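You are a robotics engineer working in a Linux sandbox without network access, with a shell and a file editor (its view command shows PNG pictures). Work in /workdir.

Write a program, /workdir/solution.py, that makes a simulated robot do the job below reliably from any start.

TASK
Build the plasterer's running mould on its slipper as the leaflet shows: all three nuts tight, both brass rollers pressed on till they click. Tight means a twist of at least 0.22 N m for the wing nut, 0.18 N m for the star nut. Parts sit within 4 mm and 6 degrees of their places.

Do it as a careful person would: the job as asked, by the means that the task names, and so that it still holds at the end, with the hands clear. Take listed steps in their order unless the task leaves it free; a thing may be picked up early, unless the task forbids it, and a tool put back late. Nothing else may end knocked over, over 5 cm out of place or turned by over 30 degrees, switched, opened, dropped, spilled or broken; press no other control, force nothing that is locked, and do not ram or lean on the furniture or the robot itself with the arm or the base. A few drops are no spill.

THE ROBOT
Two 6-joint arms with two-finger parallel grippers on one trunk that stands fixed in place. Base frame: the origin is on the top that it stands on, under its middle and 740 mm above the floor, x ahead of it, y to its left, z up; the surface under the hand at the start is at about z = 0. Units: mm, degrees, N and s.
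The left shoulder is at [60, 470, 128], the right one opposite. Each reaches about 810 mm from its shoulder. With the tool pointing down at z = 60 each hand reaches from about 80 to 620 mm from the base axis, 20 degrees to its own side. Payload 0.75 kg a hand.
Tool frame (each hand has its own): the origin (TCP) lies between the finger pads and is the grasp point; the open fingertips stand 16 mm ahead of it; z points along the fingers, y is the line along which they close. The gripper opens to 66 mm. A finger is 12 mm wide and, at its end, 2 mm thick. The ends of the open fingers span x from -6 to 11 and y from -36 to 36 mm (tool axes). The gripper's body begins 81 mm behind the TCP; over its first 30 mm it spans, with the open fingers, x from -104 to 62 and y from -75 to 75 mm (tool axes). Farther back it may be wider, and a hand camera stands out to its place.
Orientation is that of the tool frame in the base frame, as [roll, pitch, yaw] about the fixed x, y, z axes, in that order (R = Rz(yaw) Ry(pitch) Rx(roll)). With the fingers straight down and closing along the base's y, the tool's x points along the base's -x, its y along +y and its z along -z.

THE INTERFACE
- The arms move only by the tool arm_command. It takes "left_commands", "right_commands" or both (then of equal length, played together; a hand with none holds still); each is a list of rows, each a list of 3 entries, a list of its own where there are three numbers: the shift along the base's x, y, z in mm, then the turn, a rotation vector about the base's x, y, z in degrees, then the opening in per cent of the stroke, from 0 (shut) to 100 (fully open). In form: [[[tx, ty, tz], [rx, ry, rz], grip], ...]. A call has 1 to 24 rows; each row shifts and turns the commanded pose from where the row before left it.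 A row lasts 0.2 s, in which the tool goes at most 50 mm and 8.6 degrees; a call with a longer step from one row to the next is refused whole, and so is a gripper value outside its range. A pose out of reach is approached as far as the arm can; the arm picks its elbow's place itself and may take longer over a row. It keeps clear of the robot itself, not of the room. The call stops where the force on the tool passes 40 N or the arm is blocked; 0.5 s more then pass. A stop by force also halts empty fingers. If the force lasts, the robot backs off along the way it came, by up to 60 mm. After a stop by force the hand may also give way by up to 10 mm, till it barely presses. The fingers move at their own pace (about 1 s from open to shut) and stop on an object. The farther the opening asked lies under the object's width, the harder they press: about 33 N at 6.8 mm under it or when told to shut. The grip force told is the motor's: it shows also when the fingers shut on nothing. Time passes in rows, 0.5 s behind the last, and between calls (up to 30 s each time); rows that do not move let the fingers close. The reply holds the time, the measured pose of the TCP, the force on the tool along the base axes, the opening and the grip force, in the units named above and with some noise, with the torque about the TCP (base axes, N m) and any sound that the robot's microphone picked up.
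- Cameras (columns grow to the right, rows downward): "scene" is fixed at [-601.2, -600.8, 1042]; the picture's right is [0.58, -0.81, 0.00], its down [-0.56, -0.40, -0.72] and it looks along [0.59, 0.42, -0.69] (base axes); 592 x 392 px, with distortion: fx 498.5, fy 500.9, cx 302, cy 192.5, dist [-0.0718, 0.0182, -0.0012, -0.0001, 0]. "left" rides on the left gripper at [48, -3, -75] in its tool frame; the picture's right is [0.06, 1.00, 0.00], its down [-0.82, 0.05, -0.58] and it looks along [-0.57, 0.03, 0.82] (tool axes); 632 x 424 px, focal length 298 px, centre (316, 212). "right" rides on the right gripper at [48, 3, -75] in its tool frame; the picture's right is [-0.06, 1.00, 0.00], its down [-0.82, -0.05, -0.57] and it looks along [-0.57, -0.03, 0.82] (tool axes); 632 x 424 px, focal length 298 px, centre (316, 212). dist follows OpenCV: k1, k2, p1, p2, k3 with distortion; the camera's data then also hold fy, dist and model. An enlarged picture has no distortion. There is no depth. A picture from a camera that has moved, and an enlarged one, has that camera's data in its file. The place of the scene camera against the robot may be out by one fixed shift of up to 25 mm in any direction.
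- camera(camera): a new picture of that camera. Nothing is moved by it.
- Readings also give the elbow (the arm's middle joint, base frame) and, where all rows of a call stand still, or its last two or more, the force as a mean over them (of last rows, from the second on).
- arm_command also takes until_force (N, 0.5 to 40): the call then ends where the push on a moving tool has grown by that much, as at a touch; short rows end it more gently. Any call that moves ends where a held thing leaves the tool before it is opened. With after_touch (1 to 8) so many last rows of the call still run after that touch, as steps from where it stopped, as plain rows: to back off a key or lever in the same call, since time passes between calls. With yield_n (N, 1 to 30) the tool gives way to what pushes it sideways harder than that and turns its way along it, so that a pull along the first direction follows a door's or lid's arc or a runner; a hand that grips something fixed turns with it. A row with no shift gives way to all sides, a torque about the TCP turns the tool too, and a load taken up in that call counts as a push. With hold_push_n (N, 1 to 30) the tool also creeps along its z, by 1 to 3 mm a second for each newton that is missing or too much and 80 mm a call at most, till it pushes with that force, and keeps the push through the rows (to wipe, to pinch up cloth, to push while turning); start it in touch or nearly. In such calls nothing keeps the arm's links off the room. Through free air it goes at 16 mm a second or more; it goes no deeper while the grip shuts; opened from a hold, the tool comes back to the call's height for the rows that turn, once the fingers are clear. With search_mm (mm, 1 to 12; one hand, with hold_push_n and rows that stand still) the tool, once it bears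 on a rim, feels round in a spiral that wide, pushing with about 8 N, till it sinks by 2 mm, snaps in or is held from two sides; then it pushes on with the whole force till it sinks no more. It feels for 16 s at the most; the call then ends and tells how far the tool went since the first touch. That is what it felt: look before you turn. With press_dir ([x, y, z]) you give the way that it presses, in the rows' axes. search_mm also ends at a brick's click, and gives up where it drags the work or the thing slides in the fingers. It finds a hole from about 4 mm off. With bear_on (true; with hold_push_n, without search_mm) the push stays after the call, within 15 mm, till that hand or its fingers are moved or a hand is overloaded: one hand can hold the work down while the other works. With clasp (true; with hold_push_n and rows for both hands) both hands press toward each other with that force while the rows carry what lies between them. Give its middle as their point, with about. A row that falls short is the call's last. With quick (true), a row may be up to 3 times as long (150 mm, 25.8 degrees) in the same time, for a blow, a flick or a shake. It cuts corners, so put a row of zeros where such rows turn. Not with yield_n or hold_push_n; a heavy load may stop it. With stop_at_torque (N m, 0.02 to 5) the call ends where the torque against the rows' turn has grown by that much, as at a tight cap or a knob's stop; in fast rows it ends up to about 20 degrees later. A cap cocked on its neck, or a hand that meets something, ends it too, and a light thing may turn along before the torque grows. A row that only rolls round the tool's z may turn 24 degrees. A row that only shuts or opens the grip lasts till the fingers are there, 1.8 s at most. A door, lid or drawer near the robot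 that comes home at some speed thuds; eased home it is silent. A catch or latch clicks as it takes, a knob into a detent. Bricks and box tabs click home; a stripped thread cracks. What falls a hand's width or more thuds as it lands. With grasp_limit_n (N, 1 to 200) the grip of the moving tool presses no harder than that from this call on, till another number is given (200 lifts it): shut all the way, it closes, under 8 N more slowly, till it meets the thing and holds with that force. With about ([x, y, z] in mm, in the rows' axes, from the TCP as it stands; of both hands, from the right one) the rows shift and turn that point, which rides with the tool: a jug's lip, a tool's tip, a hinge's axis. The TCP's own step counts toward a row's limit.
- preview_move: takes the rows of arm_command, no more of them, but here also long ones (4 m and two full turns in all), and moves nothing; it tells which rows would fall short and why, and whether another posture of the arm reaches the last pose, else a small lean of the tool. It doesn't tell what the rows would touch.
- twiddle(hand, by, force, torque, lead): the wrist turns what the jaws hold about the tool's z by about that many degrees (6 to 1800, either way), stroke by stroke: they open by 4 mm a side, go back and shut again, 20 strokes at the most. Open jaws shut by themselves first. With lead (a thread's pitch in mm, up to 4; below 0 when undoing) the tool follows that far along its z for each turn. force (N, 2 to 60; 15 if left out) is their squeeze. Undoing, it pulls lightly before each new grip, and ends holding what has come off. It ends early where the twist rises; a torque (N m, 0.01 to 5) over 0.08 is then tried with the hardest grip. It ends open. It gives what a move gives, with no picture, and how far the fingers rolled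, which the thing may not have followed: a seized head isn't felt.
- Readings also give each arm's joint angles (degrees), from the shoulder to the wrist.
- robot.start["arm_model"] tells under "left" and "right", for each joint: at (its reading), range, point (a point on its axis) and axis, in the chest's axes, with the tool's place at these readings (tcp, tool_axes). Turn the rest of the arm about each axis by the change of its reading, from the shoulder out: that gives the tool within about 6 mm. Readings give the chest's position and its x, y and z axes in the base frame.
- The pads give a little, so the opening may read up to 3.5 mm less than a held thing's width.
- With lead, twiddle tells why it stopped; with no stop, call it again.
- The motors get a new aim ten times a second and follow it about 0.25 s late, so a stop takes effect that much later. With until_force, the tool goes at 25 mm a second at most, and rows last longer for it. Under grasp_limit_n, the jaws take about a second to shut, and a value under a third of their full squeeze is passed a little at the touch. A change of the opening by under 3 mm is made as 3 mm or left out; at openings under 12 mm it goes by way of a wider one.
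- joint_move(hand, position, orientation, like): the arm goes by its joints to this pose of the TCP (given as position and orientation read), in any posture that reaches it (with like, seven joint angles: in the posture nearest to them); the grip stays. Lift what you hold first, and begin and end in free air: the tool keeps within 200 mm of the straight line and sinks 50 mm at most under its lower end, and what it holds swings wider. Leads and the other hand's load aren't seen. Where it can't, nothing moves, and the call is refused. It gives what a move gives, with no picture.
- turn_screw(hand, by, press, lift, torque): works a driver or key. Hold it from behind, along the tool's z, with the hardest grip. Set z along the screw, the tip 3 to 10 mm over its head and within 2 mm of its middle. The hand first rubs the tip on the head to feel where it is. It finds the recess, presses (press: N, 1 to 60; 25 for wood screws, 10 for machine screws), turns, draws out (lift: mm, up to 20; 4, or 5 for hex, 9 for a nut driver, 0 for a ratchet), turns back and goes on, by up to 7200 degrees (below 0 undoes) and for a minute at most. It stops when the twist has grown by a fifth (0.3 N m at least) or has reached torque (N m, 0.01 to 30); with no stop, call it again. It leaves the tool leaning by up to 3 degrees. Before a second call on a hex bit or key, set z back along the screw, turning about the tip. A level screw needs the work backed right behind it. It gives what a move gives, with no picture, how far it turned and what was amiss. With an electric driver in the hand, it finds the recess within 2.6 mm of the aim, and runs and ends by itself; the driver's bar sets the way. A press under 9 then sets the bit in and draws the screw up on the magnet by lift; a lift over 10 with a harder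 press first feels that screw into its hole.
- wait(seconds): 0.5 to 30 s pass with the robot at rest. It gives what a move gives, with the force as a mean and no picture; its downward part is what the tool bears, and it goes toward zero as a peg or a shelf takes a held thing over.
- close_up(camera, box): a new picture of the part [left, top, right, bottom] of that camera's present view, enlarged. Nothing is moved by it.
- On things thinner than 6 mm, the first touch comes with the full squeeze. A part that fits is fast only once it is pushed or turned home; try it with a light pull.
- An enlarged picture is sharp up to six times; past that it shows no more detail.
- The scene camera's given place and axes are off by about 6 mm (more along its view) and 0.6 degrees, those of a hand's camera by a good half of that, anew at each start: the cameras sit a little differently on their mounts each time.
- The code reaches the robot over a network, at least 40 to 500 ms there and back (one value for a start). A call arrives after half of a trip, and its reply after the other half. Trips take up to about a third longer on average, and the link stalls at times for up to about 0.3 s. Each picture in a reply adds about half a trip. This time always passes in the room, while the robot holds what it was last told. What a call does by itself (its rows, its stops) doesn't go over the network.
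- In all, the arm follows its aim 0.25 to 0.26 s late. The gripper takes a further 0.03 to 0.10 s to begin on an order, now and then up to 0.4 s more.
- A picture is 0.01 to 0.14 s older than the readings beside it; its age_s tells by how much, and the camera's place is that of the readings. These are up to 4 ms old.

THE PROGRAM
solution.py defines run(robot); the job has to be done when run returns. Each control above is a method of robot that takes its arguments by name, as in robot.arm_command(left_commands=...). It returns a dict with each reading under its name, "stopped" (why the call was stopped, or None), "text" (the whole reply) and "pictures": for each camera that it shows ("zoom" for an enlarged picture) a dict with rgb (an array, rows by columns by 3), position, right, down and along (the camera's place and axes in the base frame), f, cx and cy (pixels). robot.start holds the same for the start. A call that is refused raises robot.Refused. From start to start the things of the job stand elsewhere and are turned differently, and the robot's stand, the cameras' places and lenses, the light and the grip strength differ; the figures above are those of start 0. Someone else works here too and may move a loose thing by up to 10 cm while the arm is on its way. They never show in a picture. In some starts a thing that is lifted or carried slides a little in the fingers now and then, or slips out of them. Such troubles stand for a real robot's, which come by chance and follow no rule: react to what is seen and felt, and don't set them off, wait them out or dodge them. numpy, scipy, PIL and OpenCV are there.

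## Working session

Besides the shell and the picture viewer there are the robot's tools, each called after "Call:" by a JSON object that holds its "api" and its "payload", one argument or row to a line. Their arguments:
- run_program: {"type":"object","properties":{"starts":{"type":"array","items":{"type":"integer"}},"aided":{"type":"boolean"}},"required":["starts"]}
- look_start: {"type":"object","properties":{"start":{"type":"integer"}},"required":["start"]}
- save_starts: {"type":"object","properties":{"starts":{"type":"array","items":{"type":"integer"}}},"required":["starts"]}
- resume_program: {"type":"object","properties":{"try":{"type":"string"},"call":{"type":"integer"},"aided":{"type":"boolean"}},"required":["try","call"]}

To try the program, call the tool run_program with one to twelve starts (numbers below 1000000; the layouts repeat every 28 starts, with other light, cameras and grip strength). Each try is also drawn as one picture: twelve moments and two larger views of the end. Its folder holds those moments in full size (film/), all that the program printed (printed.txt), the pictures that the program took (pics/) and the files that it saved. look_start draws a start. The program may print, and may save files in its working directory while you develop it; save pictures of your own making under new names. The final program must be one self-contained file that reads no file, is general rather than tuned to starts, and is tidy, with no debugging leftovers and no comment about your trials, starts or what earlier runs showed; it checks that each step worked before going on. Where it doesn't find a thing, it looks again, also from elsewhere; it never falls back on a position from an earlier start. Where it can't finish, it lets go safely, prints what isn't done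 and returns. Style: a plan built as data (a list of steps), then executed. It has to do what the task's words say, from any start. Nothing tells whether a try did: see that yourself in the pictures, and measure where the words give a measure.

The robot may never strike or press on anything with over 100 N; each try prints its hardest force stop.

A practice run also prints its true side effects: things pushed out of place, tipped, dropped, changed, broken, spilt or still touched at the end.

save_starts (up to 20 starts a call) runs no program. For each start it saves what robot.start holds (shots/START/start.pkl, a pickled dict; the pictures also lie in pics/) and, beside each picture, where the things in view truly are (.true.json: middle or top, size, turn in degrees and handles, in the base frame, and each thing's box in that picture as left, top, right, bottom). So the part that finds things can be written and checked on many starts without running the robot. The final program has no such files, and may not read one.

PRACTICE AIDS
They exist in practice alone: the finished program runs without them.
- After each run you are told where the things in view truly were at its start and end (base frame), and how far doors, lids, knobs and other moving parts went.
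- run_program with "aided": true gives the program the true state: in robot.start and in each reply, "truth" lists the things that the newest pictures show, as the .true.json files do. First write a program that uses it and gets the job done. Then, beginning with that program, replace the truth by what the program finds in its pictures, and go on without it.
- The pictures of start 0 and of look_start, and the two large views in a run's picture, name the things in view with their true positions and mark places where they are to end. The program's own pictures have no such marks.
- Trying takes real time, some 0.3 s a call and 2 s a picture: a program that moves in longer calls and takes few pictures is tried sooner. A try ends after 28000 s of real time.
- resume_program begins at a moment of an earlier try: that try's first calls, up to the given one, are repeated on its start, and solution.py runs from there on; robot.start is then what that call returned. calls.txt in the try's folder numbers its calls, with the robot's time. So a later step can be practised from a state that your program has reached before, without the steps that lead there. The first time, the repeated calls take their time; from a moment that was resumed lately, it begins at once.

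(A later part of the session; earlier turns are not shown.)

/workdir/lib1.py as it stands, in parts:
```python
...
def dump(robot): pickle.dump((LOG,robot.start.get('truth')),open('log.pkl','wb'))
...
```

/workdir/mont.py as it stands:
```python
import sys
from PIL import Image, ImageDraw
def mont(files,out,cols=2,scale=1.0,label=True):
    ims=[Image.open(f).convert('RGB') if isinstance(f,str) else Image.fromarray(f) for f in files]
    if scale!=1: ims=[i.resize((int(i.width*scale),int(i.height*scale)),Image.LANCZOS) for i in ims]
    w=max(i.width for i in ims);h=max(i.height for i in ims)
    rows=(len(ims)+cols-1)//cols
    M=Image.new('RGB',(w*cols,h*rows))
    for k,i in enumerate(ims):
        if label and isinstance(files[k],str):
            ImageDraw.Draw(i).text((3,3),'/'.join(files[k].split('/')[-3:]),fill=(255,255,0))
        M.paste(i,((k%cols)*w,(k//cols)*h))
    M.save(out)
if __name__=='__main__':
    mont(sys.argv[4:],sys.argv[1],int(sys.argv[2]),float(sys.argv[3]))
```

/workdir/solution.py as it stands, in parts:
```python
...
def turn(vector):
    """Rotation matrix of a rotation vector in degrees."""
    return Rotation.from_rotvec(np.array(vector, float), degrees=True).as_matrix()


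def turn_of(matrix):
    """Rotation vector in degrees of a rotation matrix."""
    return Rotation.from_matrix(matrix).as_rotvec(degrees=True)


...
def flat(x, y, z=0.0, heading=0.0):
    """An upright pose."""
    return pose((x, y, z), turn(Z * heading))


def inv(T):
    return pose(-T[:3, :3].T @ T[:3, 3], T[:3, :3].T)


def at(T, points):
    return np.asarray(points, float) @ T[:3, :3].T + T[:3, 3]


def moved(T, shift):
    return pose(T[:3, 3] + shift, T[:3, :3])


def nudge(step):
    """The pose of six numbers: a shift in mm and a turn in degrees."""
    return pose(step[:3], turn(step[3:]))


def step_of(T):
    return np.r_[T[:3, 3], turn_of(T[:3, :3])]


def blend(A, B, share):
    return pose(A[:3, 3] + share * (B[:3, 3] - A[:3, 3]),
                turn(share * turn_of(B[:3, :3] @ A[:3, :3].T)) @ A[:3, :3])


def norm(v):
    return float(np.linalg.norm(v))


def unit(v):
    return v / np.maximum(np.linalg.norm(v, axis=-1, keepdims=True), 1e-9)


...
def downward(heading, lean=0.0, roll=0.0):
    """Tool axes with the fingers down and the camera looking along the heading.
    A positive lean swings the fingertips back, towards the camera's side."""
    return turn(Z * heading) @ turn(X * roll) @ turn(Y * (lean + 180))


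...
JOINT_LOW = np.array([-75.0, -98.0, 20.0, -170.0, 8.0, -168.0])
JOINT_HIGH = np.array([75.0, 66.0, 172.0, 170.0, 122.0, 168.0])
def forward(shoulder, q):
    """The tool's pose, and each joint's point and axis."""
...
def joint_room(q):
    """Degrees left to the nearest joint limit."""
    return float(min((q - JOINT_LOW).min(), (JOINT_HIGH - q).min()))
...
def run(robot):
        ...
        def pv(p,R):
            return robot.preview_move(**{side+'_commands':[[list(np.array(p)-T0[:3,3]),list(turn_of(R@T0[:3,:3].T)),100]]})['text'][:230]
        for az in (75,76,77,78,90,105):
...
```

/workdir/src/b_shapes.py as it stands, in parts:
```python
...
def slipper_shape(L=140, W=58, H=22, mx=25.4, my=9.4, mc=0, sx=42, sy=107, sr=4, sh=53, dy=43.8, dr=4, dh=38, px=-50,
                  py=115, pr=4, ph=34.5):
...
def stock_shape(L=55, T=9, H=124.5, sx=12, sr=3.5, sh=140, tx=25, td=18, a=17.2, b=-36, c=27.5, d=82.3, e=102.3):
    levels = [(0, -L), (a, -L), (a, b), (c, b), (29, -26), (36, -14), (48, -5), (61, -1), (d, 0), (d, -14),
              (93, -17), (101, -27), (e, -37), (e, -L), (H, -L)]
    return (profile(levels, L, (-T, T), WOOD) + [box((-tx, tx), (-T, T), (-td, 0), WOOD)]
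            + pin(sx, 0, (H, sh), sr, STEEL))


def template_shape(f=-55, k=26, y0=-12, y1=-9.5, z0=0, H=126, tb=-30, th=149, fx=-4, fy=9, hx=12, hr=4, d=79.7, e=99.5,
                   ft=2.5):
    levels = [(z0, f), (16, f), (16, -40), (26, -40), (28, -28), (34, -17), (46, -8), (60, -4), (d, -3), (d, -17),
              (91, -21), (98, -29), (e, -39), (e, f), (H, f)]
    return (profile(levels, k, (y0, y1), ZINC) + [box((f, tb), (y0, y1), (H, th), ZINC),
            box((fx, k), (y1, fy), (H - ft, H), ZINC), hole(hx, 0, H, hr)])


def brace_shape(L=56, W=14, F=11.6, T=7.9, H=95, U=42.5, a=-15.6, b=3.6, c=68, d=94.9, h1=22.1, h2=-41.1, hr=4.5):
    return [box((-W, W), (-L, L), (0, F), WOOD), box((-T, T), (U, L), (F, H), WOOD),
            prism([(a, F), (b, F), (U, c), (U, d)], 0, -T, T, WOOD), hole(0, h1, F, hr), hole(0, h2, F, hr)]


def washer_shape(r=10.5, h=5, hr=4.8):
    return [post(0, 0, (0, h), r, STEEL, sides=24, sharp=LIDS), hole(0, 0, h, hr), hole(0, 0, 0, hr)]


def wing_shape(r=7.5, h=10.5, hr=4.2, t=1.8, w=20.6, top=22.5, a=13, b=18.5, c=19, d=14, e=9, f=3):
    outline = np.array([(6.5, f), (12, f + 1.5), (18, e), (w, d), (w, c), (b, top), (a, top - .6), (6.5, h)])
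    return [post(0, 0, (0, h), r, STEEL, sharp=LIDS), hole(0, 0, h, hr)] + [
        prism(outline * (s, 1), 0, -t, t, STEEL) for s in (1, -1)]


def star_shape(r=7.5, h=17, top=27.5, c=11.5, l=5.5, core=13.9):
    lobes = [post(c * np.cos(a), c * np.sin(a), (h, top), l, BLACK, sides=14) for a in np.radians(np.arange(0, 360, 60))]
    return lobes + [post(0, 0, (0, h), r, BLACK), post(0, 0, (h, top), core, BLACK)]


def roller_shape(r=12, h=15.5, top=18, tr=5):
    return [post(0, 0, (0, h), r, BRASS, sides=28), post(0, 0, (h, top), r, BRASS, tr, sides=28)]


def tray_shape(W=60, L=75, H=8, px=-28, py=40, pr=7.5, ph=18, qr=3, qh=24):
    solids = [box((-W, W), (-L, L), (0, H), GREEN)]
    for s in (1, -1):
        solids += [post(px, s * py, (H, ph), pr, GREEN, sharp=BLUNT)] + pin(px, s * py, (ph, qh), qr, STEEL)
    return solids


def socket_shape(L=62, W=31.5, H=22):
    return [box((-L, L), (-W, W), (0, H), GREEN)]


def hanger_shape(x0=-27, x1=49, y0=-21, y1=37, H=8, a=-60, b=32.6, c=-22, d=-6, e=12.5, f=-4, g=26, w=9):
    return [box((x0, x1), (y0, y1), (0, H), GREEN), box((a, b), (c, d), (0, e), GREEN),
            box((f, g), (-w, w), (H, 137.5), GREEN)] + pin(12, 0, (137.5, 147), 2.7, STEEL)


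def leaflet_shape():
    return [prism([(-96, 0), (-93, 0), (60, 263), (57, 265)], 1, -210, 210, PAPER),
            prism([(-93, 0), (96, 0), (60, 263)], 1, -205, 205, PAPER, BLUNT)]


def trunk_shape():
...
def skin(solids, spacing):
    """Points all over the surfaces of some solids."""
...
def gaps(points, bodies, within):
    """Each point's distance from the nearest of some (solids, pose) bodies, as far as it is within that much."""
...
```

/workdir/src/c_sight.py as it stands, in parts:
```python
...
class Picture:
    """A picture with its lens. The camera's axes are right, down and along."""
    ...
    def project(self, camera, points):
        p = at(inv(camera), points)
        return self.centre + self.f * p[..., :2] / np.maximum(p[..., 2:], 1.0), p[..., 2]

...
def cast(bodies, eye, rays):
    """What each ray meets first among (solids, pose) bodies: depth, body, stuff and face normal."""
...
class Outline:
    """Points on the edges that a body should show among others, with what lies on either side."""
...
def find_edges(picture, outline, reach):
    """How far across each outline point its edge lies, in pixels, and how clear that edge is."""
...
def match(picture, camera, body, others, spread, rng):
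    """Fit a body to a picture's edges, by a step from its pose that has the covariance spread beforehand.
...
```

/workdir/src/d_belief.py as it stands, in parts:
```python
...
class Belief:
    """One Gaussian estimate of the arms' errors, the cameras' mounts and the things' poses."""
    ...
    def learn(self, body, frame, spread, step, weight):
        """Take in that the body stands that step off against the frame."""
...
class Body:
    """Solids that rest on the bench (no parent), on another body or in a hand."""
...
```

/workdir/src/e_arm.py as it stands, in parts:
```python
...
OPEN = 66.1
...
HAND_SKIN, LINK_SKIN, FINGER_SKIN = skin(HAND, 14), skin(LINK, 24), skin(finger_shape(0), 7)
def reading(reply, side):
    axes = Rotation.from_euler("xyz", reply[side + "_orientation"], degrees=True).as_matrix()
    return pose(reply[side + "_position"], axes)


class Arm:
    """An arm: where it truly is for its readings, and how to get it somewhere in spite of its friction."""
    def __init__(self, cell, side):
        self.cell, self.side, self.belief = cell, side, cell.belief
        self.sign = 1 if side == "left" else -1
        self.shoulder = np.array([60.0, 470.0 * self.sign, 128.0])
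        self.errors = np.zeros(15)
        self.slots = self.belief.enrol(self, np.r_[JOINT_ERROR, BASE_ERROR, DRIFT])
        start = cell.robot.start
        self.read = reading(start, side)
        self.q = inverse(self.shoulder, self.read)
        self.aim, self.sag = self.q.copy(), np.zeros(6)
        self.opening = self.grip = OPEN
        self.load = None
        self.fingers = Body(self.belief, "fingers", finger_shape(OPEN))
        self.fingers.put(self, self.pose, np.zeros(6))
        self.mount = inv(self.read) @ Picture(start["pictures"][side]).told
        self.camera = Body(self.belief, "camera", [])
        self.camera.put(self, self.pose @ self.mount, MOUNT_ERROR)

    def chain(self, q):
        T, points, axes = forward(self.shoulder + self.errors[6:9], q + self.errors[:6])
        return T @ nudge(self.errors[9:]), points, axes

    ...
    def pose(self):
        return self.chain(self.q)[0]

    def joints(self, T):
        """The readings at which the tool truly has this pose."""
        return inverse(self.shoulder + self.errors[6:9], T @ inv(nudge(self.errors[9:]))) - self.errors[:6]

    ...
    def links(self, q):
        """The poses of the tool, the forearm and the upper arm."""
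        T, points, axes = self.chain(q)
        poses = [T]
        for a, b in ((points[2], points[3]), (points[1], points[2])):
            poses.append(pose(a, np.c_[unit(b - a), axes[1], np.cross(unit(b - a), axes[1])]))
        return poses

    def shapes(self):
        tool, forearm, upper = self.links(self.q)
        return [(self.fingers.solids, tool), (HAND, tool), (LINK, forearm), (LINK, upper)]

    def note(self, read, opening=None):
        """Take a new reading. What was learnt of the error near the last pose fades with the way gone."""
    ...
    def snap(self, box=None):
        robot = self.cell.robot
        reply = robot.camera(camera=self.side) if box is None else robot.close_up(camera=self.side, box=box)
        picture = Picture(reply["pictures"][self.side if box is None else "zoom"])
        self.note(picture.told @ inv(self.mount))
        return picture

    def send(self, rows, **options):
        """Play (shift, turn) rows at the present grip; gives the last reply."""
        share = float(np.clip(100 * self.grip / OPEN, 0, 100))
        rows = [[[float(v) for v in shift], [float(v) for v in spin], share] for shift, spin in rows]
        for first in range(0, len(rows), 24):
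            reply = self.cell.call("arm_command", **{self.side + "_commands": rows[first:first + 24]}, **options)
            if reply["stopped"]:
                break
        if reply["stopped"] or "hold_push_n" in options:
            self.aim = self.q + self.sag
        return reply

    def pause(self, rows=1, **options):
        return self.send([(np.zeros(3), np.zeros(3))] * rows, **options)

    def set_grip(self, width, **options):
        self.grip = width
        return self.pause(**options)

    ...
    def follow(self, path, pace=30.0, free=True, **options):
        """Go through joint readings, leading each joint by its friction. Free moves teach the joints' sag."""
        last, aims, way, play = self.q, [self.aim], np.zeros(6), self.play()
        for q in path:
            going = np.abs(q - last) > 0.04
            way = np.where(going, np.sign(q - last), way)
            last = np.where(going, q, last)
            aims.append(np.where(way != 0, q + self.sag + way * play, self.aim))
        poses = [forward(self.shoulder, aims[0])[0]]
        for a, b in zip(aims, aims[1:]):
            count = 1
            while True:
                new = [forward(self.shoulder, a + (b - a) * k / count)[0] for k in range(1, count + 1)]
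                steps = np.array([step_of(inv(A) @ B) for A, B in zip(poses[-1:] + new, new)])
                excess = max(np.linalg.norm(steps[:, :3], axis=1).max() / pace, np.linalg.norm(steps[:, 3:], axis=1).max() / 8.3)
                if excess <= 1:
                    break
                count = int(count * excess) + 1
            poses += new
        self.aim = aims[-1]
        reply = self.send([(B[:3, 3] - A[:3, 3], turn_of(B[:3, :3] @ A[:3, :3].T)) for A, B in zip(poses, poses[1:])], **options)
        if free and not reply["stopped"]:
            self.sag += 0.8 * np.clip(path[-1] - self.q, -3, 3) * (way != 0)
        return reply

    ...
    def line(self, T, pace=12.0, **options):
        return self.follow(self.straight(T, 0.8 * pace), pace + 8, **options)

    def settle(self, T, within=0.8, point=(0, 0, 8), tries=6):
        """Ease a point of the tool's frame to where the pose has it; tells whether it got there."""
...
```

```bash
cd /workdir && cat > src/f_cell.py <<'E'


# ---------------------------------------------------------------- the work cell

class Trouble(Exception):
    """A step didn't go as planned."""


SHAPES = {"slipper": slipper_shape(), "stock": stock_shape(), "template": template_shape(), "brace": brace_shape(),
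          "washer": washer_shape(), "wing nut": wing_shape(), "star nut": star_shape(), "roller": roller_shape(),
          "tray": tray_shape(), "socket": socket_shape(), "hanger": hanger_shape(), "leaflet": leaflet_shape()}
SKINS = {kind: skin(solids, 7) for kind, solids in SHAPES.items() if kind != "leaflet"}
PAIRED = ("brace", "washer", "wing nut", "roller")
TRUNK = (trunk_shape(), np.eye(4))


class Cell:
    """The robot among the things: looking at them, and moving between them without touching any."""

    def __init__(self, robot):
        self.robot, self.belief, self.rng = robot, Belief(), np.random.default_rng(0)
        self.left, self.right = self.arms = Arm(self, "left"), Arm(self, "right")
        self.things = [Body(self.belief, kind, solids) for kind, solids in SHAPES.items()
                       for _ in range(2 if kind in PAIRED else 1)]
        for arm in self.arms:
            self.fit(Picture(robot.start["pictures"][arm.side]), arm, arm.fingers)

    def all(self, kind):
        return [thing for thing in self.things if thing.name == kind]

    def one(self, kind):
        return self.all(kind)[0]

    def other(self, arm):
        return self.right if arm is self.left else self.left

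    def call(self, control, **arguments):
        reply = getattr(self.robot, control)(**arguments)
        for arm in self.arms:
            arm.note(reading(reply, arm.side), reply[arm.side + "_opening"])
        return reply

    def around(self, arm, *skip):
        """The shapes of all that is in an arm's way."""
        return ([thing.shape for thing in self.things if thing.known and thing not in skip]
                + self.other(arm).shapes() + [TRUNK])

    # ---- looking

    def measure(self, picture, arm, thing):
        others = self.around(arm, thing) + ([] if thing is arm.fingers else [arm.fingers.shape])
        spread = self.belief.spread(thing, arm.camera)
        return match(picture, arm.camera.pose, thing.shape, others, spread, self.rng), spread

    def fit(self, picture, arm, thing, least=0.45):
        """Learn a thing's pose from a picture. True if it is seen, False if it is missed, None if it is out of sight."""
        found, spread = self.measure(picture, arm, thing)
        if found is None:
            return None
        if found.quality >= least:
            self.belief.learn(thing, arm.camera, spread, found.step, found.weight)
        return found.quality >= least

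    def frame(self, arm, points):
        """The box of a hand camera's view round some points; None where enlarging would gain little."""
        p = at(inv(arm.camera.pose), points)
        size = arm.view.size.astype(float)
        pixels = arm.view.project(arm.camera.pose, points)[0]
        share = max((np.ptp(pixels, axis=0) / size).max() * 1.25, arm.view.f / np.median(p[:, 2]) / 5.5, 1 / 6)
        if share > 0.8 or p[:, 2].min() < 20:
            return None
        middle = np.clip((pixels.min(0) + pixels.max(0)) / 2, size * share / 2, size * (1 - share / 2))
        return [int(v) for v in np.r_[middle - size * share / 2, middle + size * share / 2]]

    def look(self, arm, things, points=None):
        """Take a picture, enlarged round the points if given, and fit the things in it in turn."""
        picture = arm.snap(None if points is None else self.frame(arm, points))
        return {thing: self.fit(picture, arm, thing) for thing in things if thing.known}

    # ---- keeping clear

    def room(self, arm, path, obstacles, opening=None, load=None, within=25.0):
        """The least gaps that an arm keeps along joint readings: that of fingers and load, and that of the rest."""
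        fingers = FINGER_SKIN + np.outer(np.sign(FINGER_SKIN[:, 1] + 1e-9), Y) * (arm.opening if opening is None else opening) / 2
        tips = np.vstack([fingers] + ([] if load is None else [load]))
        poses = [arm.links(q) for q in path]
        groups = (np.vstack([at(p[0], tips) for p in poses]),
                  np.vstack([at(p[0], HAND_SKIN) for p in poses] + [at(p[1], LINK_SKIN) for p in poses]))
        return np.array([min(gaps(points, obstacles, within).min(), points[:, 2].min()) for points in groups])

    def sweep(self, arm, a, b):
        count = int(np.abs((b - a) * (9, 9, 6, 5, 5, 2)).sum() / 14) + 2
        return np.linspace(a, b, count)

    def raised(self, arm, q):
        """Ways of getting higher from a posture: straight up, or by the shoulder alone."""
        T, ways = arm.chain(q)[0], [(0.0, q)]
        for rise in (25, 50, 80, 115, 155, 200, 260):
            up = arm.joints(moved(T, Z * rise))
            if joint_room(up) > -0.1 and np.abs(up - q).max() < 75:
                ways.append((rise, up))
            swung = q - np.eye(6)[1] * np.degrees(rise / max(norm(T[:2, 3] - arm.shoulder[:2]), 200))
            if joint_room(swung) > -0.1:
                ways.append((1.3 * rise + 10, swung))
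        return ways

    def route(self, arm, goal):
        """Joint readings that lead to the goal clear of everything, as low as can be; None if there are none."""
        obstacles = self.around(arm, arm.load)
        load = None if arm.load is None else at(arm.load.local, SKINS[arm.load.name])
        start = np.clip(arm.q, JOINT_LOW, JOINT_HIGH)
        wanted = np.array([14.0, 16.0])
        ends = [np.minimum(self.room(arm, [q], obstacles, load=load) - 1.5, wanted) for q in (start, goal)]
        known = {}

        def clear(a, b, least):
            key = (a.tobytes(), b.tobytes(), least.tobytes())
            if key not in known:
                steps = self.sweep(arm, a, b)
                known[key] = all((self.room(arm, steps[k::4], obstacles, load=load, within=16) >= least).all()
                                 for k in (2, 0, 1, 3) if len(steps) > k)
            return known[key]

        pairs = sorted(((ra + rb, a, b) for ra, a in self.raised(arm, start) for rb, b in self.raised(arm, goal)),
                       key=lambda pair: pair[0])
        for margin in (wanted, 0.4 * wanted):
            for rise, a, b in pairs:
                least = np.minimum(margin, np.minimum(ends[0] if a is start else margin, ends[1] if b is goal else margin))
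                if norm((b - a) * (9, 9, 6, 5, 5, 2)) > 90:
                    least = np.maximum(least, 0.6 * margin)
                if clear(start, a, np.minimum(ends[0], margin)) and clear(b, goal, np.minimum(ends[1], margin)) and clear(a, b, least):
                    return [a, b, goal]
        for _ in range(150):
            _, a, b = pairs[self.rng.integers(len(pairs))]
            via = np.clip((a + b) / 2 + self.rng.normal(size=6) * (15, 15, 20, 25, 25, 25) - (0, 12, 0, 0, 0, 0), JOINT_LOW, JOINT_HIGH)
            least = np.minimum(0.5 * wanted, np.minimum(*ends))
            if all(clear(p, q, least) for p, q in ((start, a), (b, goal), (a, via), (via, b))):
                return [a, via, b, goal]
        return None

    def travel(self, arm, T):
        goal = np.clip(arm.joints(T), JOINT_LOW, JOINT_HIGH)
        path = self.route(arm, goal)
        if path is None and not self.parked(self.other(arm)):
            self.park(self.other(arm))
            path = self.route(arm, goal)
        if path is None:
            raise Trouble("the %s arm has no clear way" % arm.side)
        last = next((q for q in ([arm.q] + path)[::-1] if np.abs(q - goal).max() > 0.1), goal)
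        easing = min(1.0, 25 / max(norm((goal - last) * (9, 9, 6, 5, 5, 2)), 1))
        reply = arm.follow(path[:-1] + [goal + (last - goal) * easing] * (easing < 1) * (last is not path[-2]) * 0 + [goal])
        if reply["stopped"] or norm(arm.pose[:3, 3] - T[:3, 3]) > 25:
            raise Trouble("the %s arm was held up on its way: %s" % (arm.side, reply["stopped"]))

    def home(self, arm):
        return pose((330, 400 * arm.sign, 260), downward(-30 * arm.sign))

    def parked(self, arm):
        return norm(arm.pose[:3, 3] - self.home(arm)[:3, 3]) < 40

    def park(self, arm):
        if not self.parked(arm):
            path = self.route(arm, arm.joints(self.home(arm)))
            if path is None:
                raise Trouble("the %s arm can't get out of the way" % arm.side)
            arm.follow(path)

    def reaches(self, arm, T):
        """Whether the robot itself finds a pose within reach and clear of its own body."""
        aim, goal = forward(arm.shoulder, arm.aim)[0], arm.joints(T)
        poses = [aim] + [forward(arm.shoulder, q)[0] for q in np.linspace(arm.aim, goal, 9)[1:]]
        rows = [[[float(v) for v in B[:3, 3] - A[:3, 3]], [float(v) for v in turn_of(B[:3, :3] @ A[:3, :3].T)], 100.0]
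                for A, B in zip(poses, poses[1:])]
        return "row 8" not in self.robot.preview_move(**{arm.side + "_commands": rows})["text"]

    def viewpoints(self, arm, points, distance, slopes=(25, 40, 55, 70, 85), liking=lambda ray: 0.0):
        """Tool poses from which a hand's camera sees some points, the best first."""
        points = np.atleast_2d(points)
        middle, obstacles, rated = points.mean(0), self.around(arm, arm.load), []
        for heading in range(0, 360, 15):
            for slope in slopes:
                ray = turn(Z * heading) @ turn(Y * slope) @ X
                for far in (distance, 1.3 * distance):
                    for axes, cost in ((downward(heading, slope - 55), 0.0), (downward(heading + 180, 125 - slope), 0.3)):
                        T = pose(middle - far * ray - axes @ arm.camera.local[:3, 3], axes)
                        q = arm.joints(T)
                        if joint_room(q) > 1 and q[2] > 30 and T[2, 3] > 35:
                            cost += far / distance + np.abs(q - arm.q).max() / 300 + abs(q[3]) / 150 - liking(ray)
                            rated.append((cost, len(rated), T, q))
        best = []
        for cost, _, T, q in sorted(rated)[:90]:
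            eye = at(T, arm.camera.local[:3, 3])
            depth = cast(obstacles + [(arm.fingers.solids, T)], eye, unit(points - eye))[0]
            hidden = (depth < np.linalg.norm(points - eye, axis=1) - 14).mean()
            if hidden < 0.7 and self.room(arm, [q], obstacles).min() >= 20:
                best.append((cost + 4 * hidden, len(best), T))
            if len(best) >= 12:
                break
        return [T for _, _, T in sorted(best)]

    def go_and_see(self, arm, points, distance, **wishes):
        for T in self.viewpoints(arm, points, distance, **wishes)[:4]:
            if self.route(arm, arm.joints(T)) is not None and self.reaches(arm, T):
                self.travel(arm, T)
                arm.pause(2)
                return True
        return False
E
python3 - <<'E'
s=open('/workdir/src/f_cell.py').read()
a=s.index("        last = next((q for q in");b=s.index('        if reply["stopped"] or norm(arm.pose')
s=s[:a]+"        reply = arm.follow(path)\n"+s[b:]
open('/workdir/src/f_cell.py','w').write(s)
s=open('/workdir/src/e_arm.py').read()
s=s.replace('''        self.mount = inv(self.read) @ Picture(start["pictures"][side]).told''','''        self.view = Picture(start["pictures"][side])
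        self.mount = inv(self.read) @ self.view.told''')
s=s.replace('''        for a, b in zip(aims, aims[1:]):
            count = 1''','''        for a, b in zip(aims, aims[1:]):
            count = int(np.abs(b - a).max() > 0.005)''').replace('''            while True:
                new =''','''            new = []
            while count:
                new =''')
s=s.replace('''        self.aim = aims[-1]
        reply =''','''        self.aim = aims[-1]
        before = poses[max(len(poses) - 2, 0)]
        easing = (0.55, 0.87) if norm(before[:3, 3] - poses[-1][:3, 3]) > 14 else ()
        poses = (poses[:-1] or poses) + [blend(before, poses[-1], share) for share in easing] + poses[-1:]
        reply =''')
open('/workdir/src/e_arm.py','w').write(s)
s=open('/workdir/src/f_cell.py').read()
s=s.replace('self.fit(Picture(robot.start["pictures"][arm.side]), arm, arm.fingers)','self.fit(arm.view, arm, arm.fingers)')
open('/workdir/src/f_cell.py','w').write(s)
E
cat > devhooks.py <<'E'


# ================================================================ development only
import pickle, time, sys, os, traceback
from PIL import Image
np.set_printoptions(precision=1, suppress=True, linewidth=200)
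LOGF = open('log.txt', 'w')
STATE = dict(calls=0, pic=0, time=0.0, truth=None, fits=[])
def log(*a):
    print('[%d %.0fs]' % (STATE['calls'], STATE['time']), *a, file=LOGF, flush=True)
class Counted:
    def __init__(s, r): s.r = r; s.start = r.start; s.Refused = r.Refused
    def __getattr__(s, n):
        f = getattr(s.r, n)
        def g(**k):
            STATE['calls'] += 1
            r = f(**k); STATE['time'] = r.get('time', STATE['time'])
            if r.get('truth'): STATE['truth'] = r['truth']
            if r.get('pictures'): STATE['pic'] = STATE['calls']; STATE['raw'] = list(r['pictures'].values())[0]
            extra = {a: b for a, b in k.items() if 'commands' not in a}
            if n not in ('camera', 'close_up', 'preview_move'):
                lines = [l for l in r['text'].split('\n') if l and not l.startswith(('left_', 'right_', 'time', 'chest', 'truth'))]
                if r['stopped'] or lines or (extra and n != 'wait'): log(n, extra, 'stopped:', r['stopped'], ' | '.join(lines)[:400])
            if n == 'preview_move' and 'short' in r['text']: log('preview', r['text'][:200])
            return r
        return g
_measure = Cell.measure
def measure(self, picture, arm, thing):
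    found, spread = _measure(self, picture, arm, thing)
    if found is not None:
        log('  fit', STATE['pic'], arm.side, thing.name, 'q %.2f n %d' % (found.quality, found.count), 'step', found.step, 'sd', np.sqrt(np.diag(spread)))
        others = self.around(arm, thing) + ([] if thing is arm.fingers else [arm.fingers.shape])
        T = thing.pose @ nudge(found.step)
        o = Outline(picture, arm.camera.pose, (thing.solids, T), others, 5)
        os.makedirs('ov', exist_ok=True)
        if not hasattr(picture, 'ov'): picture.ov = picture.rgb.copy()
        if len(o.points):
            off, w = find_edges(picture, o, 3)
            for p, a, b in zip(o.pixels, off, w):
                cv2.circle(picture.ov, tuple(int(v) for v in np.round(p * 8)), 7, (0, 255, 255) if b > .25 and abs(a) < 1.2 else (255, 0, 255), -1, cv2.LINE_AA, 3)
        Image.fromarray(picture.ov).save('ov/%04d_%s.jpg' % (STATE['pic'], arm.side), quality=88)
        STATE['fits'].append(dict(pic=STATE['pic'], side=arm.side, kind=thing.name, T=T, cam=arm.camera.pose, q=found.quality, opening=arm.opening, tool=arm.pose,
                                  others=[(t.name, t.pose) for t in self.things if t.known and t is not thing], arm2=(self.other(arm).opening, self.other(arm).links(self.other(arm).q))))
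    return found, spread
Cell.measure = measure
def from_truth(cell, truth):
    used = []
    def place(kind, T, sd=(3, 3, .1, .05, .05, 1.5)):
        t = [t for t in cell.all(kind) if t not in used][0]; used.append(t); t.put(None, T, sd)
    place('tray', flat(40, -300), (1, 1, .1, .05, .05, .3)); place('socket', flat(215, 195), (1, 1, .1, .05, .05, .3)); place('hanger', flat(175, 315), (1, 1, .1, .05, .05, .3))
    place('stock', flat(215, 195, 22), (1, 1, .5, .5, .3, .5)); place('template', flat(175, 315, 14), (1, 1, .5, .5, .5, 1))
    for t in truth:
        n = t['name']; x, y, z = t['centre']; h = t['yaw'] + 90
        for kind in ('slipper', 'brace', 'roller', 'leaflet'):
            if kind in n: place(kind, flat(x, y, 0, h), (1, 1, .1, .05, .05, .7))
        if 'star' in n: place('star nut', flat(x, y, 0, h), (1, 1, .1, .05, .05, 3))
        if 'wing' in n: place('wing nut', flat(x, y, 8, h), (1, 1, .1, .05, .05, 2))
        if 'washer' in n:
            peg = np.array([12, -260 if y > -300 else -340]); d = unit(np.r_[peg - (x, y), 0.])
            place('washer', pose((x, y, z - .5), turn(np.cross(d, Z) * t['tilt'])) @ pose((0, 0, -2.5)), (1, 1, .5, .05 + t['tilt'] / 8, .05 + t['tilt'] / 8, .1))
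def checkpoint(obj, name):
    cell = obj if isinstance(obj, Cell) else obj.cell
    r = cell.robot; cell.robot = None
    pickle.dump((obj, STATE['calls']), open('ck_%04d.pkl' % STATE['calls'], 'wb')); cell.robot = r
    log('CHECKPOINT', name)
def restore(robot, path):
    obj, STATE['calls'] = pickle.load(open(path, 'rb'))
    cell = obj if isinstance(obj, Cell) else obj.cell
    cell.robot = robot
    for t in cell.things: t.solids = SHAPES[t.name]
    return obj
def finish():
    pickle.dump(STATE['fits'], open('fits.pkl', 'wb'))
sys.modules.setdefault(__name__, type(sys)('m')).__dict__.update({k: v for k, v in globals().items() if isinstance(v, type)})
E
cat > exp1.py <<'E'
def run(robot):
    robot=Counted(robot);t0=time.time()
    c=Cell(robot);from_truth(c,robot.start['truth']);L,R=c.arms
    S,K=c.one('slipper'),c.one('stock')
    try:
        for A in c.arms:
            log(A.side,'mount',step_of(inv(A.mount)@A.camera.local))
            for k in range(2):
                c.go_and_see(A,at(S.pose,[[0,100*A.sign*(1-k),22]]),260,slopes=(55,70),liking=lambda r:(r[0] if k else -r[0])*1.)
                c.look(A,[S]+[t for t in c.things if t is not S and t.name!='leaflet']);log('err',A.errors)
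            c.park(A)
        checkpoint(c,'seen')
        # accuracy of positioning
        for A in c.arms:
            for i in range(3):
                T=pose(at(S.pose,[42,107*A.sign,100]),downward(-90*A.sign+20*i))
                c.travel(A,moved(T,Z*40));log('travel miss',T[:3,3]+Z*40-A.pose[:3,3])
                for d in (25,0,0,0,0):
                    A.line(moved(T,Z*d));log('  miss',T[:3,3]+Z*d-A.pose[:3,3],turn_of(T[:3,:3]@A.pose[:3,:3].T))
                c.look(A,[S])
                A.line(moved(T,Z*-15));log('  down miss',T[:3,3]-Z*15-A.pose[:3,3]);A.line(moved(T,Z*40))
            # stiffness
            A.set_grip(0);T=pose(at(S.pose,[0,70*A.sign,22+15.5]),downward(-90*A.sign))
            c.travel(A,moved(T,Z*40));A.settle(moved(T,Z*10));c.look(A,[S]);T=pose(at(S.pose,[0,70*A.sign,22+15.5]),downward(-90*A.sign))
            for d in (4,2,0,-2,-4,-7,-10,-15,-20,-10,0,5):
                r=A.follow([A.joints(moved(T,Z*d))],free=d>0);r=A.pause(2);log('press',d,A.pose[:3,3]-T[:3,3],r[A.side+'_force'])
                if d in(-2,-20): c.look(A,[S])
            A.line(moved(T,Z*50));A.set_grip(OPEN);c.park(A)
    except Exception: log(traceback.format_exc())
    finish();print('real',time.time()-t0)
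E
cat > mk.sh <<'E'
#!/bin/bash
# mk.sh [extra files]: build solution.py from the parts
cd /workdir; cat src/*.py "$@" > solution.py; python3 -m py_compile solution.py && python3 -m pyflakes solution.py 2>/dev/null | head
E
chmod +x mk.sh; ./mk.sh devhooks.py exp1.py
```

```text
(no output)
```

Call:
{"api": "run_program", "payload": {
  "starts": [2],
  "aided": true
}}

```text
start 2: the program ran to its end; ended at 34 s after 18 calls; force stops 0; side effects: none; picture: runs/009_start2/film.png
truly, at the start (base frame, mm): mould slipper middle [212.0, -24.0, 27.0], turned -74.0 degrees; mould stock middle [215.0, 195.0, 83.0], turned -90.0 degrees; zinc template middle [161.0, 314.0, 89.0], turned -90.0 degrees; mould brace middle [177.0, -349.0, 48.0], turned -92.0 degrees; thick washer middle [23.0, -282.0, 11.0], turned -101.0 degrees; mould brace middle [256.0, -340.0, 48.0], turned -117.0 degrees; thick washer middle [16.0, -320.0, 11.0], turned -88.0 degrees; wing nut middle [81.0, -267.0, 20.0], turned -61.0 degrees; guide roller middle [136.0, 157.0, 9.0], turned -88.0 degrees; wing nut middle [67.0, -329.0, 20.0], turned -98.0 degrees; guide roller middle [-2.0, 285.0, 9.0], turned -76.0 degrees; star nut middle [-5.0, 228.0, 15.0], turned -63.0 degrees; masking tape roll middle [510.0, 450.0, 18.0], turned -90.0 degrees; leaflet middle [485.0, -46.0, 133.0], turned -86.0 degrees
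truly, at the end (base frame, mm): mould slipper middle [212.0, -24.0, 27.0], turned -74.0 degrees; mould stock middle [215.0, 195.0, 83.0], turned -90.0 degrees; zinc template middle [161.0, 314.0, 89.0], turned -90.0 degrees; mould brace middle [177.0, -349.0, 48.0], turned -92.0 degrees; thick washer middle [23.0, -282.0, 11.0], turned -101.0 degrees; mould brace middle [256.0, -340.0, 48.0], turned -117.0 degrees; thick washer middle [16.0, -320.0, 11.0], turned -88.0 degrees; wing nut middle [81.0, -267.0, 20.0], turned -61.0 degrees; guide roller middle [136.0, 157.0, 9.0], turned -88.0 degrees; wing nut middle [67.0, -329.0, 20.0], turned -98.0 degrees; guide roller middle [-2.0, 285.0, 9.0], turned -76.0 degrees; star nut middle [-5.0, 228.0, 15.0], turned -63.0 degrees; masking tape roll middle [510.0, 450.0, 18.0], turned -90.0 degrees; leaflet middle [485.0, -46.0, 133.0], turned -86.0 degrees
real 51.134052753448486
```

```bash
cd /workdir/runs/009_start2 && cut -c1-190 log.txt; python3 ../../mont.py ../../v/a.png 3 1 ov/*.jpg
```

```text
[0 0s]   fit 0 left fingers q 1.00 n 237 step [-6.5  2.1  1.1  0.2  0.1 -0.1] sd [3.5 3.5 3.5 0.4 0.4 0.4]
[0 0s]   fit 0 right fingers q 0.90 n 248 step [ 1.2 -0.6 -0.8 -0.2  0.1 -0.1] sd [3.5 3.5 3.5 0.4 0.4 0.4]
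[0 0s] left mount [-1.9 -5.  -4.7 -0.1  0.1  0.2]
[2 6s] arm_command {} stopped: None left joints allow a turn about the tool's z of: [70.0, -280.0]
[3 7s] arm_command {} stopped: None left joints allow a turn about the tool's z of: [70.0, -280.0]
[4 7s]   fit 4 left slipper q 0.71 n 216 step [-15.  -13.3   9.6  -2.9   2.1  -0.4] sd [18.3 17.9 12.4  2.9  2.5  2.8]
[4 7s]   fit 4 left stock q 0.99 n 186 step [-1.7  0.1 -2.2 -0.4  0.2  0.7] sd [2.7 1.4 1.8 0.6 0.4 0.8]
[4 7s]   fit 4 left template q 0.86 n 21 step [-0.   0.2  0.1  0.1 -0.1  0. ] sd [1.7 1.3 1.2 0.5 0.5 1. ]
[4 7s]   fit 4 left roller q 0.87 n 31 step [ 0.9  0.3 -0.1  0.  -0.  -0. ] sd [1.2 1.3 0.6 0.2 0.2 0.7]
[4 7s]   fit 4 left socket q 0.75 n 160 step [ 0.5  1.1  0.1  0.  -0.  -0.1] sd [1.2 1.2 0.6 0.2 0.2 0.4]
[4 7s]   fit 4 left hanger q 0.31 n 133 step [ 2.  -0.1 -0.3 -0.   0.  -0.2] sd [1.3 1.1 0.8 0.2 0.2 0.4]
[4 7s] err [-0.2  0.5 -0.6  3.1  2.6 -0.8  1.9 -2.9  0.4  0.   0.2 -0.1  0.1  0.  -0. ]
[6 12s] arm_command {} stopped: None left joints allow a turn about the tool's z of: [190.0, -160.0]
[7 13s] arm_command {} stopped: None left joints allow a turn about the tool's z of: [190.0, -160.0]
[8 13s]   fit 8 left slipper q 0.89 n 243 step [ 0.8 -1.2 -0.9  0.2 -0.1  0.2] sd [1.9 2.  1.3 0.4 0.4 0.3]
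[8 13s]   fit 8 left stock q 0.96 n 24 step [ 0.1  0.2  0.6  0.1 -0.1 -0. ] sd [0.7 0.8 0.9 0.3 0.3 0.3]
[8 13s]   fit 8 left brace q 0.95 n 228 step [-0.4 -1.7  0.4 -0.1 -0.   0.3] sd [1.8 1.5 0.8 0.2 0.2 0.7]
[8 13s]   fit 8 left socket q 0.97 n 86 step [-0.7  0.5  0.1  0.   0.1  0.2] sd [0.5 0.4 0.6 0.1 0.2 0.2]
[8 13s] err [-0.2  0.3 -0.5  3.1  2.4 -0.9  2.1 -2.1  0.4  0.4  0.2 -0.1  0.1 -0.   0.1]
[9 18s] arm_command {} stopped: None left joints allow a turn about the tool's z of: [150.0, -190.0]
[9 18s] right mount [ 0.9  0.4  1.3 -0.1 -0.2 -0. ]
[11 23s] arm_command {} stopped: None right joints allow a turn about the tool's z of: [290.0, -60.0]
[12 24s] arm_command {} stopped: None right joints allow a turn about the tool's z of: [290.0, -60.0]
[13 24s]   fit 13 right slipper q 0.89 n 239 step [ 0.1 -2.8 -1.3 -0.7 -0.2  0.6] sd [19.2 17.7 12.1  2.6  2.8  2.7]
[13 24s]   fit 13 right brace q 0.84 n 70 step [-1.1 -0.5  0.8 -0.1  0.1 -0.1] sd [1.7 1.2 1.2 0.2 0.3 0.7]
[13 24s]   fit 13 right brace q 0.85 n 221 step [-0.6 -0.1 -0.8 -0.   0.2  0. ] sd [0.9 0.9 0.9 0.2 0.3 0.4]
[13 24s]   fit 13 right star nut q 0.74 n 19 step [ 0.3  0.9  0.9  0.1  0.  -0.3] sd [1.4 1.1 0.7 0.1 0.2 3. ]
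[13 24s]   fit 13 right tray q 0.92 n 25 step [ 1.2 -3.4 -0.3  0.  -0.1  0.2] sd [1.2 1.1 0.8 0.1 0.2 0.3]
[13 24s] err [-0.1 -0.1  0.2  0.5 -0.4  0.3 -1.2 -0.5 -0.1 -0.   0.1  0.   0.   0.   0. ]
[15 28s] arm_command {} stopped: None right joints allow a turn about the tool's z of: [160.0, -180.0]
[16 29s] arm_command {} stopped: None right joints allow a turn about the tool's z of: [160.0, -180.0]
[17 29s]   fit 17 right slipper q 0.87 n 243 step [ 0.4  0.9  1.6  0.1 -0.4  0.1] sd [2.  2.4 1.4 0.4 0.4 0.3]
[17 29s]   fit 17 right stock q 0.81 n 207 step [ 0.3 -0.   0.3  0.   0.3 -0. ] sd [0.6 0.5 0.8 0.3 0.3 0.3]
[17 29s]   fit 17 right template q 0.94 n 35 step [ 0.9 -0.5  0.6  0.1  0.1 -0.2] sd [0.7 0.8 0.8 0.5 0.4 0.9]
[17 29s]   fit 17 right socket q 0.93 n 94 step [-0.2  0.1 -0.   0.   0.   0. ] sd [0.3 0.4 0.4 0.1 0.2 0.2]
[17 29s]   fit 17 right hanger q 0.68 n 62 step [ 0.2 -3.9 -1.2 -0.2 -0.  -0.1] sd [1.2 1.1 0.5 0.1 0.2 0.3]
[17 29s] err [-0.  -0.4  0.6  0.6 -0.6  0.3  0.6  0.4 -0.3  0.  -0.1  0.5 -0.   0.   0. ]
[18 34s] arm_command {} stopped: None right joints allow a turn about the tool's z of: [190.0, -150.0]
[18 34s] Traceback (most recent call last):
  File "solution.py", line 1075, in run
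    checkpoint(c,'seen')
    ~~~~~~~~~~^^^^^^^^^^
  File "solution.py", line 1053, in checkpoint
    pickle.dump((obj, STATE['calls']), open('ck_%04d.pkl' % STATE['calls'], 'wb')); cell.robot = r
    ~~~~~~~~~~~^^^^^^^^^^^^^^^^^^^^^^^^^^^^^^^^^^^^^^^^^^^^^^^^^^^^^^^^^^^^^^^^^^^
_pickle.PicklingError: Can't pickle <class '<run_path>.Cell'>: import of module '<run_path>' failed
```

View /workdir/v/a.png

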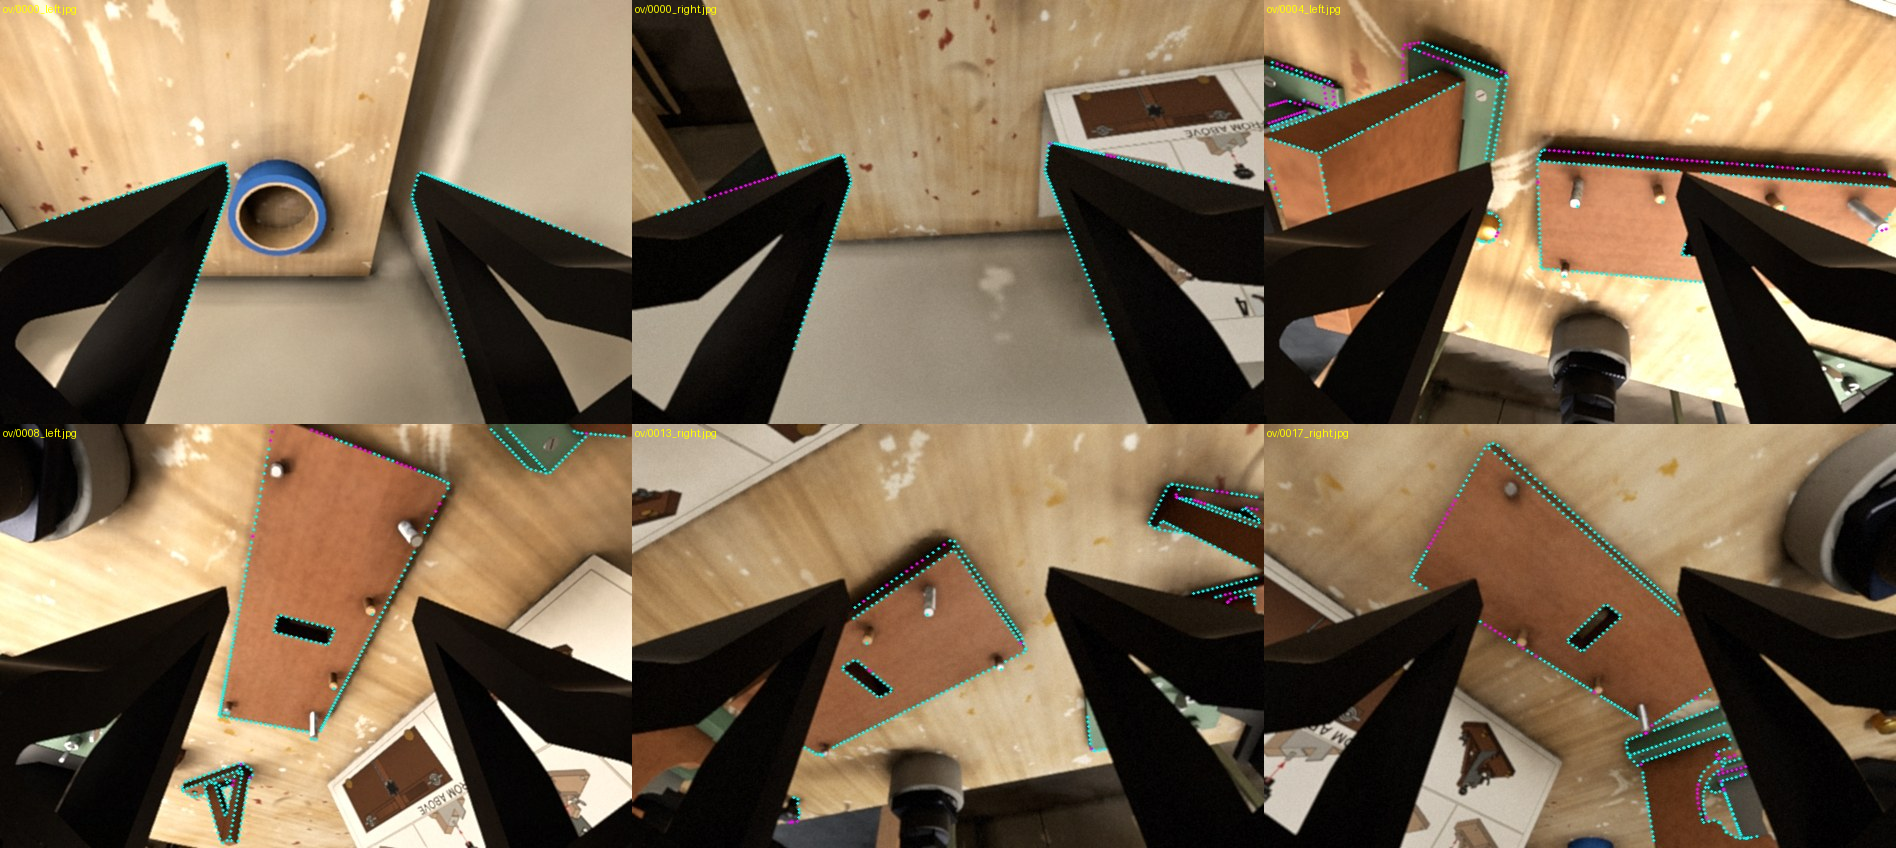

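```bash
cd /workdir && python3 - <<'E'
s=open('devhooks.py').read()
a=s.index("sys.modules.setdefault")
s=s[:a]+'''_m = sys.modules['devmod'] = type(sys)('devmod')
for _k, _v in list(globals().items()):
    if isinstance(_v, type) and _v.__module__ == __name__: _v.__module__ = 'devmod'; setattr(_m, _k, _v)
'''
s=s.replace("('left_', 'right_', 'time',","('left_', 'right_', 'left joints', 'right joints', 'time',")
s=s.replace("            r = f(**k); STATE","            t0 = time.time(); r = f(**k); STATE['in_' + n] = STATE.get('in_' + n, 0) + time.time() - t0; STATE")
s=s.replace("def finish():\n","def finish():\n    log({k: round(v) for k, v in STATE.items() if k.startswith('in_')}, 'cpu', round(time.process_time()))\n")
open('devhooks.py','w').write(s)
E
./mk.sh devhooks.py exp1.py
```

```text
(no output)
```

Call:
{"api": "run_program", "payload": {
  "starts": [2],
  "aided": true
}}

```text
start 2: the program ran to its end; ended at 165 s after 141 calls; force stops 1, the hardest at 45 N; side effects: none; picture: runs/010_start2/film.png
truly, at the start (base frame, mm): mould slipper middle [212.0, -24.0, 27.0], turned -74.0 degrees; mould stock middle [215.0, 195.0, 83.0], turned -90.0 degrees; zinc template middle [161.0, 314.0, 89.0], turned -90.0 degrees; mould brace middle [177.0, -349.0, 48.0], turned -92.0 degrees; thick washer middle [23.0, -282.0, 11.0], turned -101.0 degrees; mould brace middle [256.0, -340.0, 48.0], turned -117.0 degrees; thick washer middle [16.0, -320.0, 11.0], turned -88.0 degrees; wing nut middle [81.0, -267.0, 20.0], turned -61.0 degrees; guide roller middle [136.0, 157.0, 9.0], turned -88.0 degrees; wing nut middle [67.0, -329.0, 20.0], turned -98.0 degrees; guide roller middle [-2.0, 285.0, 9.0], turned -76.0 degrees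; star nut middle [-5.0, 228.0, 15.0], turned -63.0 degrees; masking tape roll middle [510.0, 450.0, 18.0], turned -90.0 degrees; leaflet middle [485.0, -46.0, 133.0], turned -86.0 degrees
truly, at the end (base frame, mm): mould slipper middle [212.0, -24.0, 27.0], turned -74.0 degrees; mould stock middle [215.0, 195.0, 83.0], turned -90.0 degrees; zinc template middle [161.0, 314.0, 89.0], turned -90.0 degrees; mould brace middle [177.0, -349.0, 48.0], turned -92.0 degrees; thick washer middle [23.0, -282.0, 11.0], turned -101.0 degrees; mould brace middle [256.0, -340.0, 48.0], turned -117.0 degrees; thick washer middle [16.0, -320.0, 11.0], turned -88.0 degrees; wing nut middle [81.0, -267.0, 20.0], turned -61.0 degrees; guide roller middle [136.0, 157.0, 9.0], turned -88.0 degrees; wing nut middle [67.0, -329.0, 20.0], turned -98.0 degrees; guide roller middle [-2.0, 285.0, 9.0], turned -76.0 degrees; star nut middle [-5.0, 228.0, 15.0], turned -63.0 degrees; masking tape roll middle [510.0, 450.0, 18.0], turned -90.0 degrees; leaflet middle [485.0, -46.0, 133.0], turned -86.0 degrees
real 229.00200724601746
```

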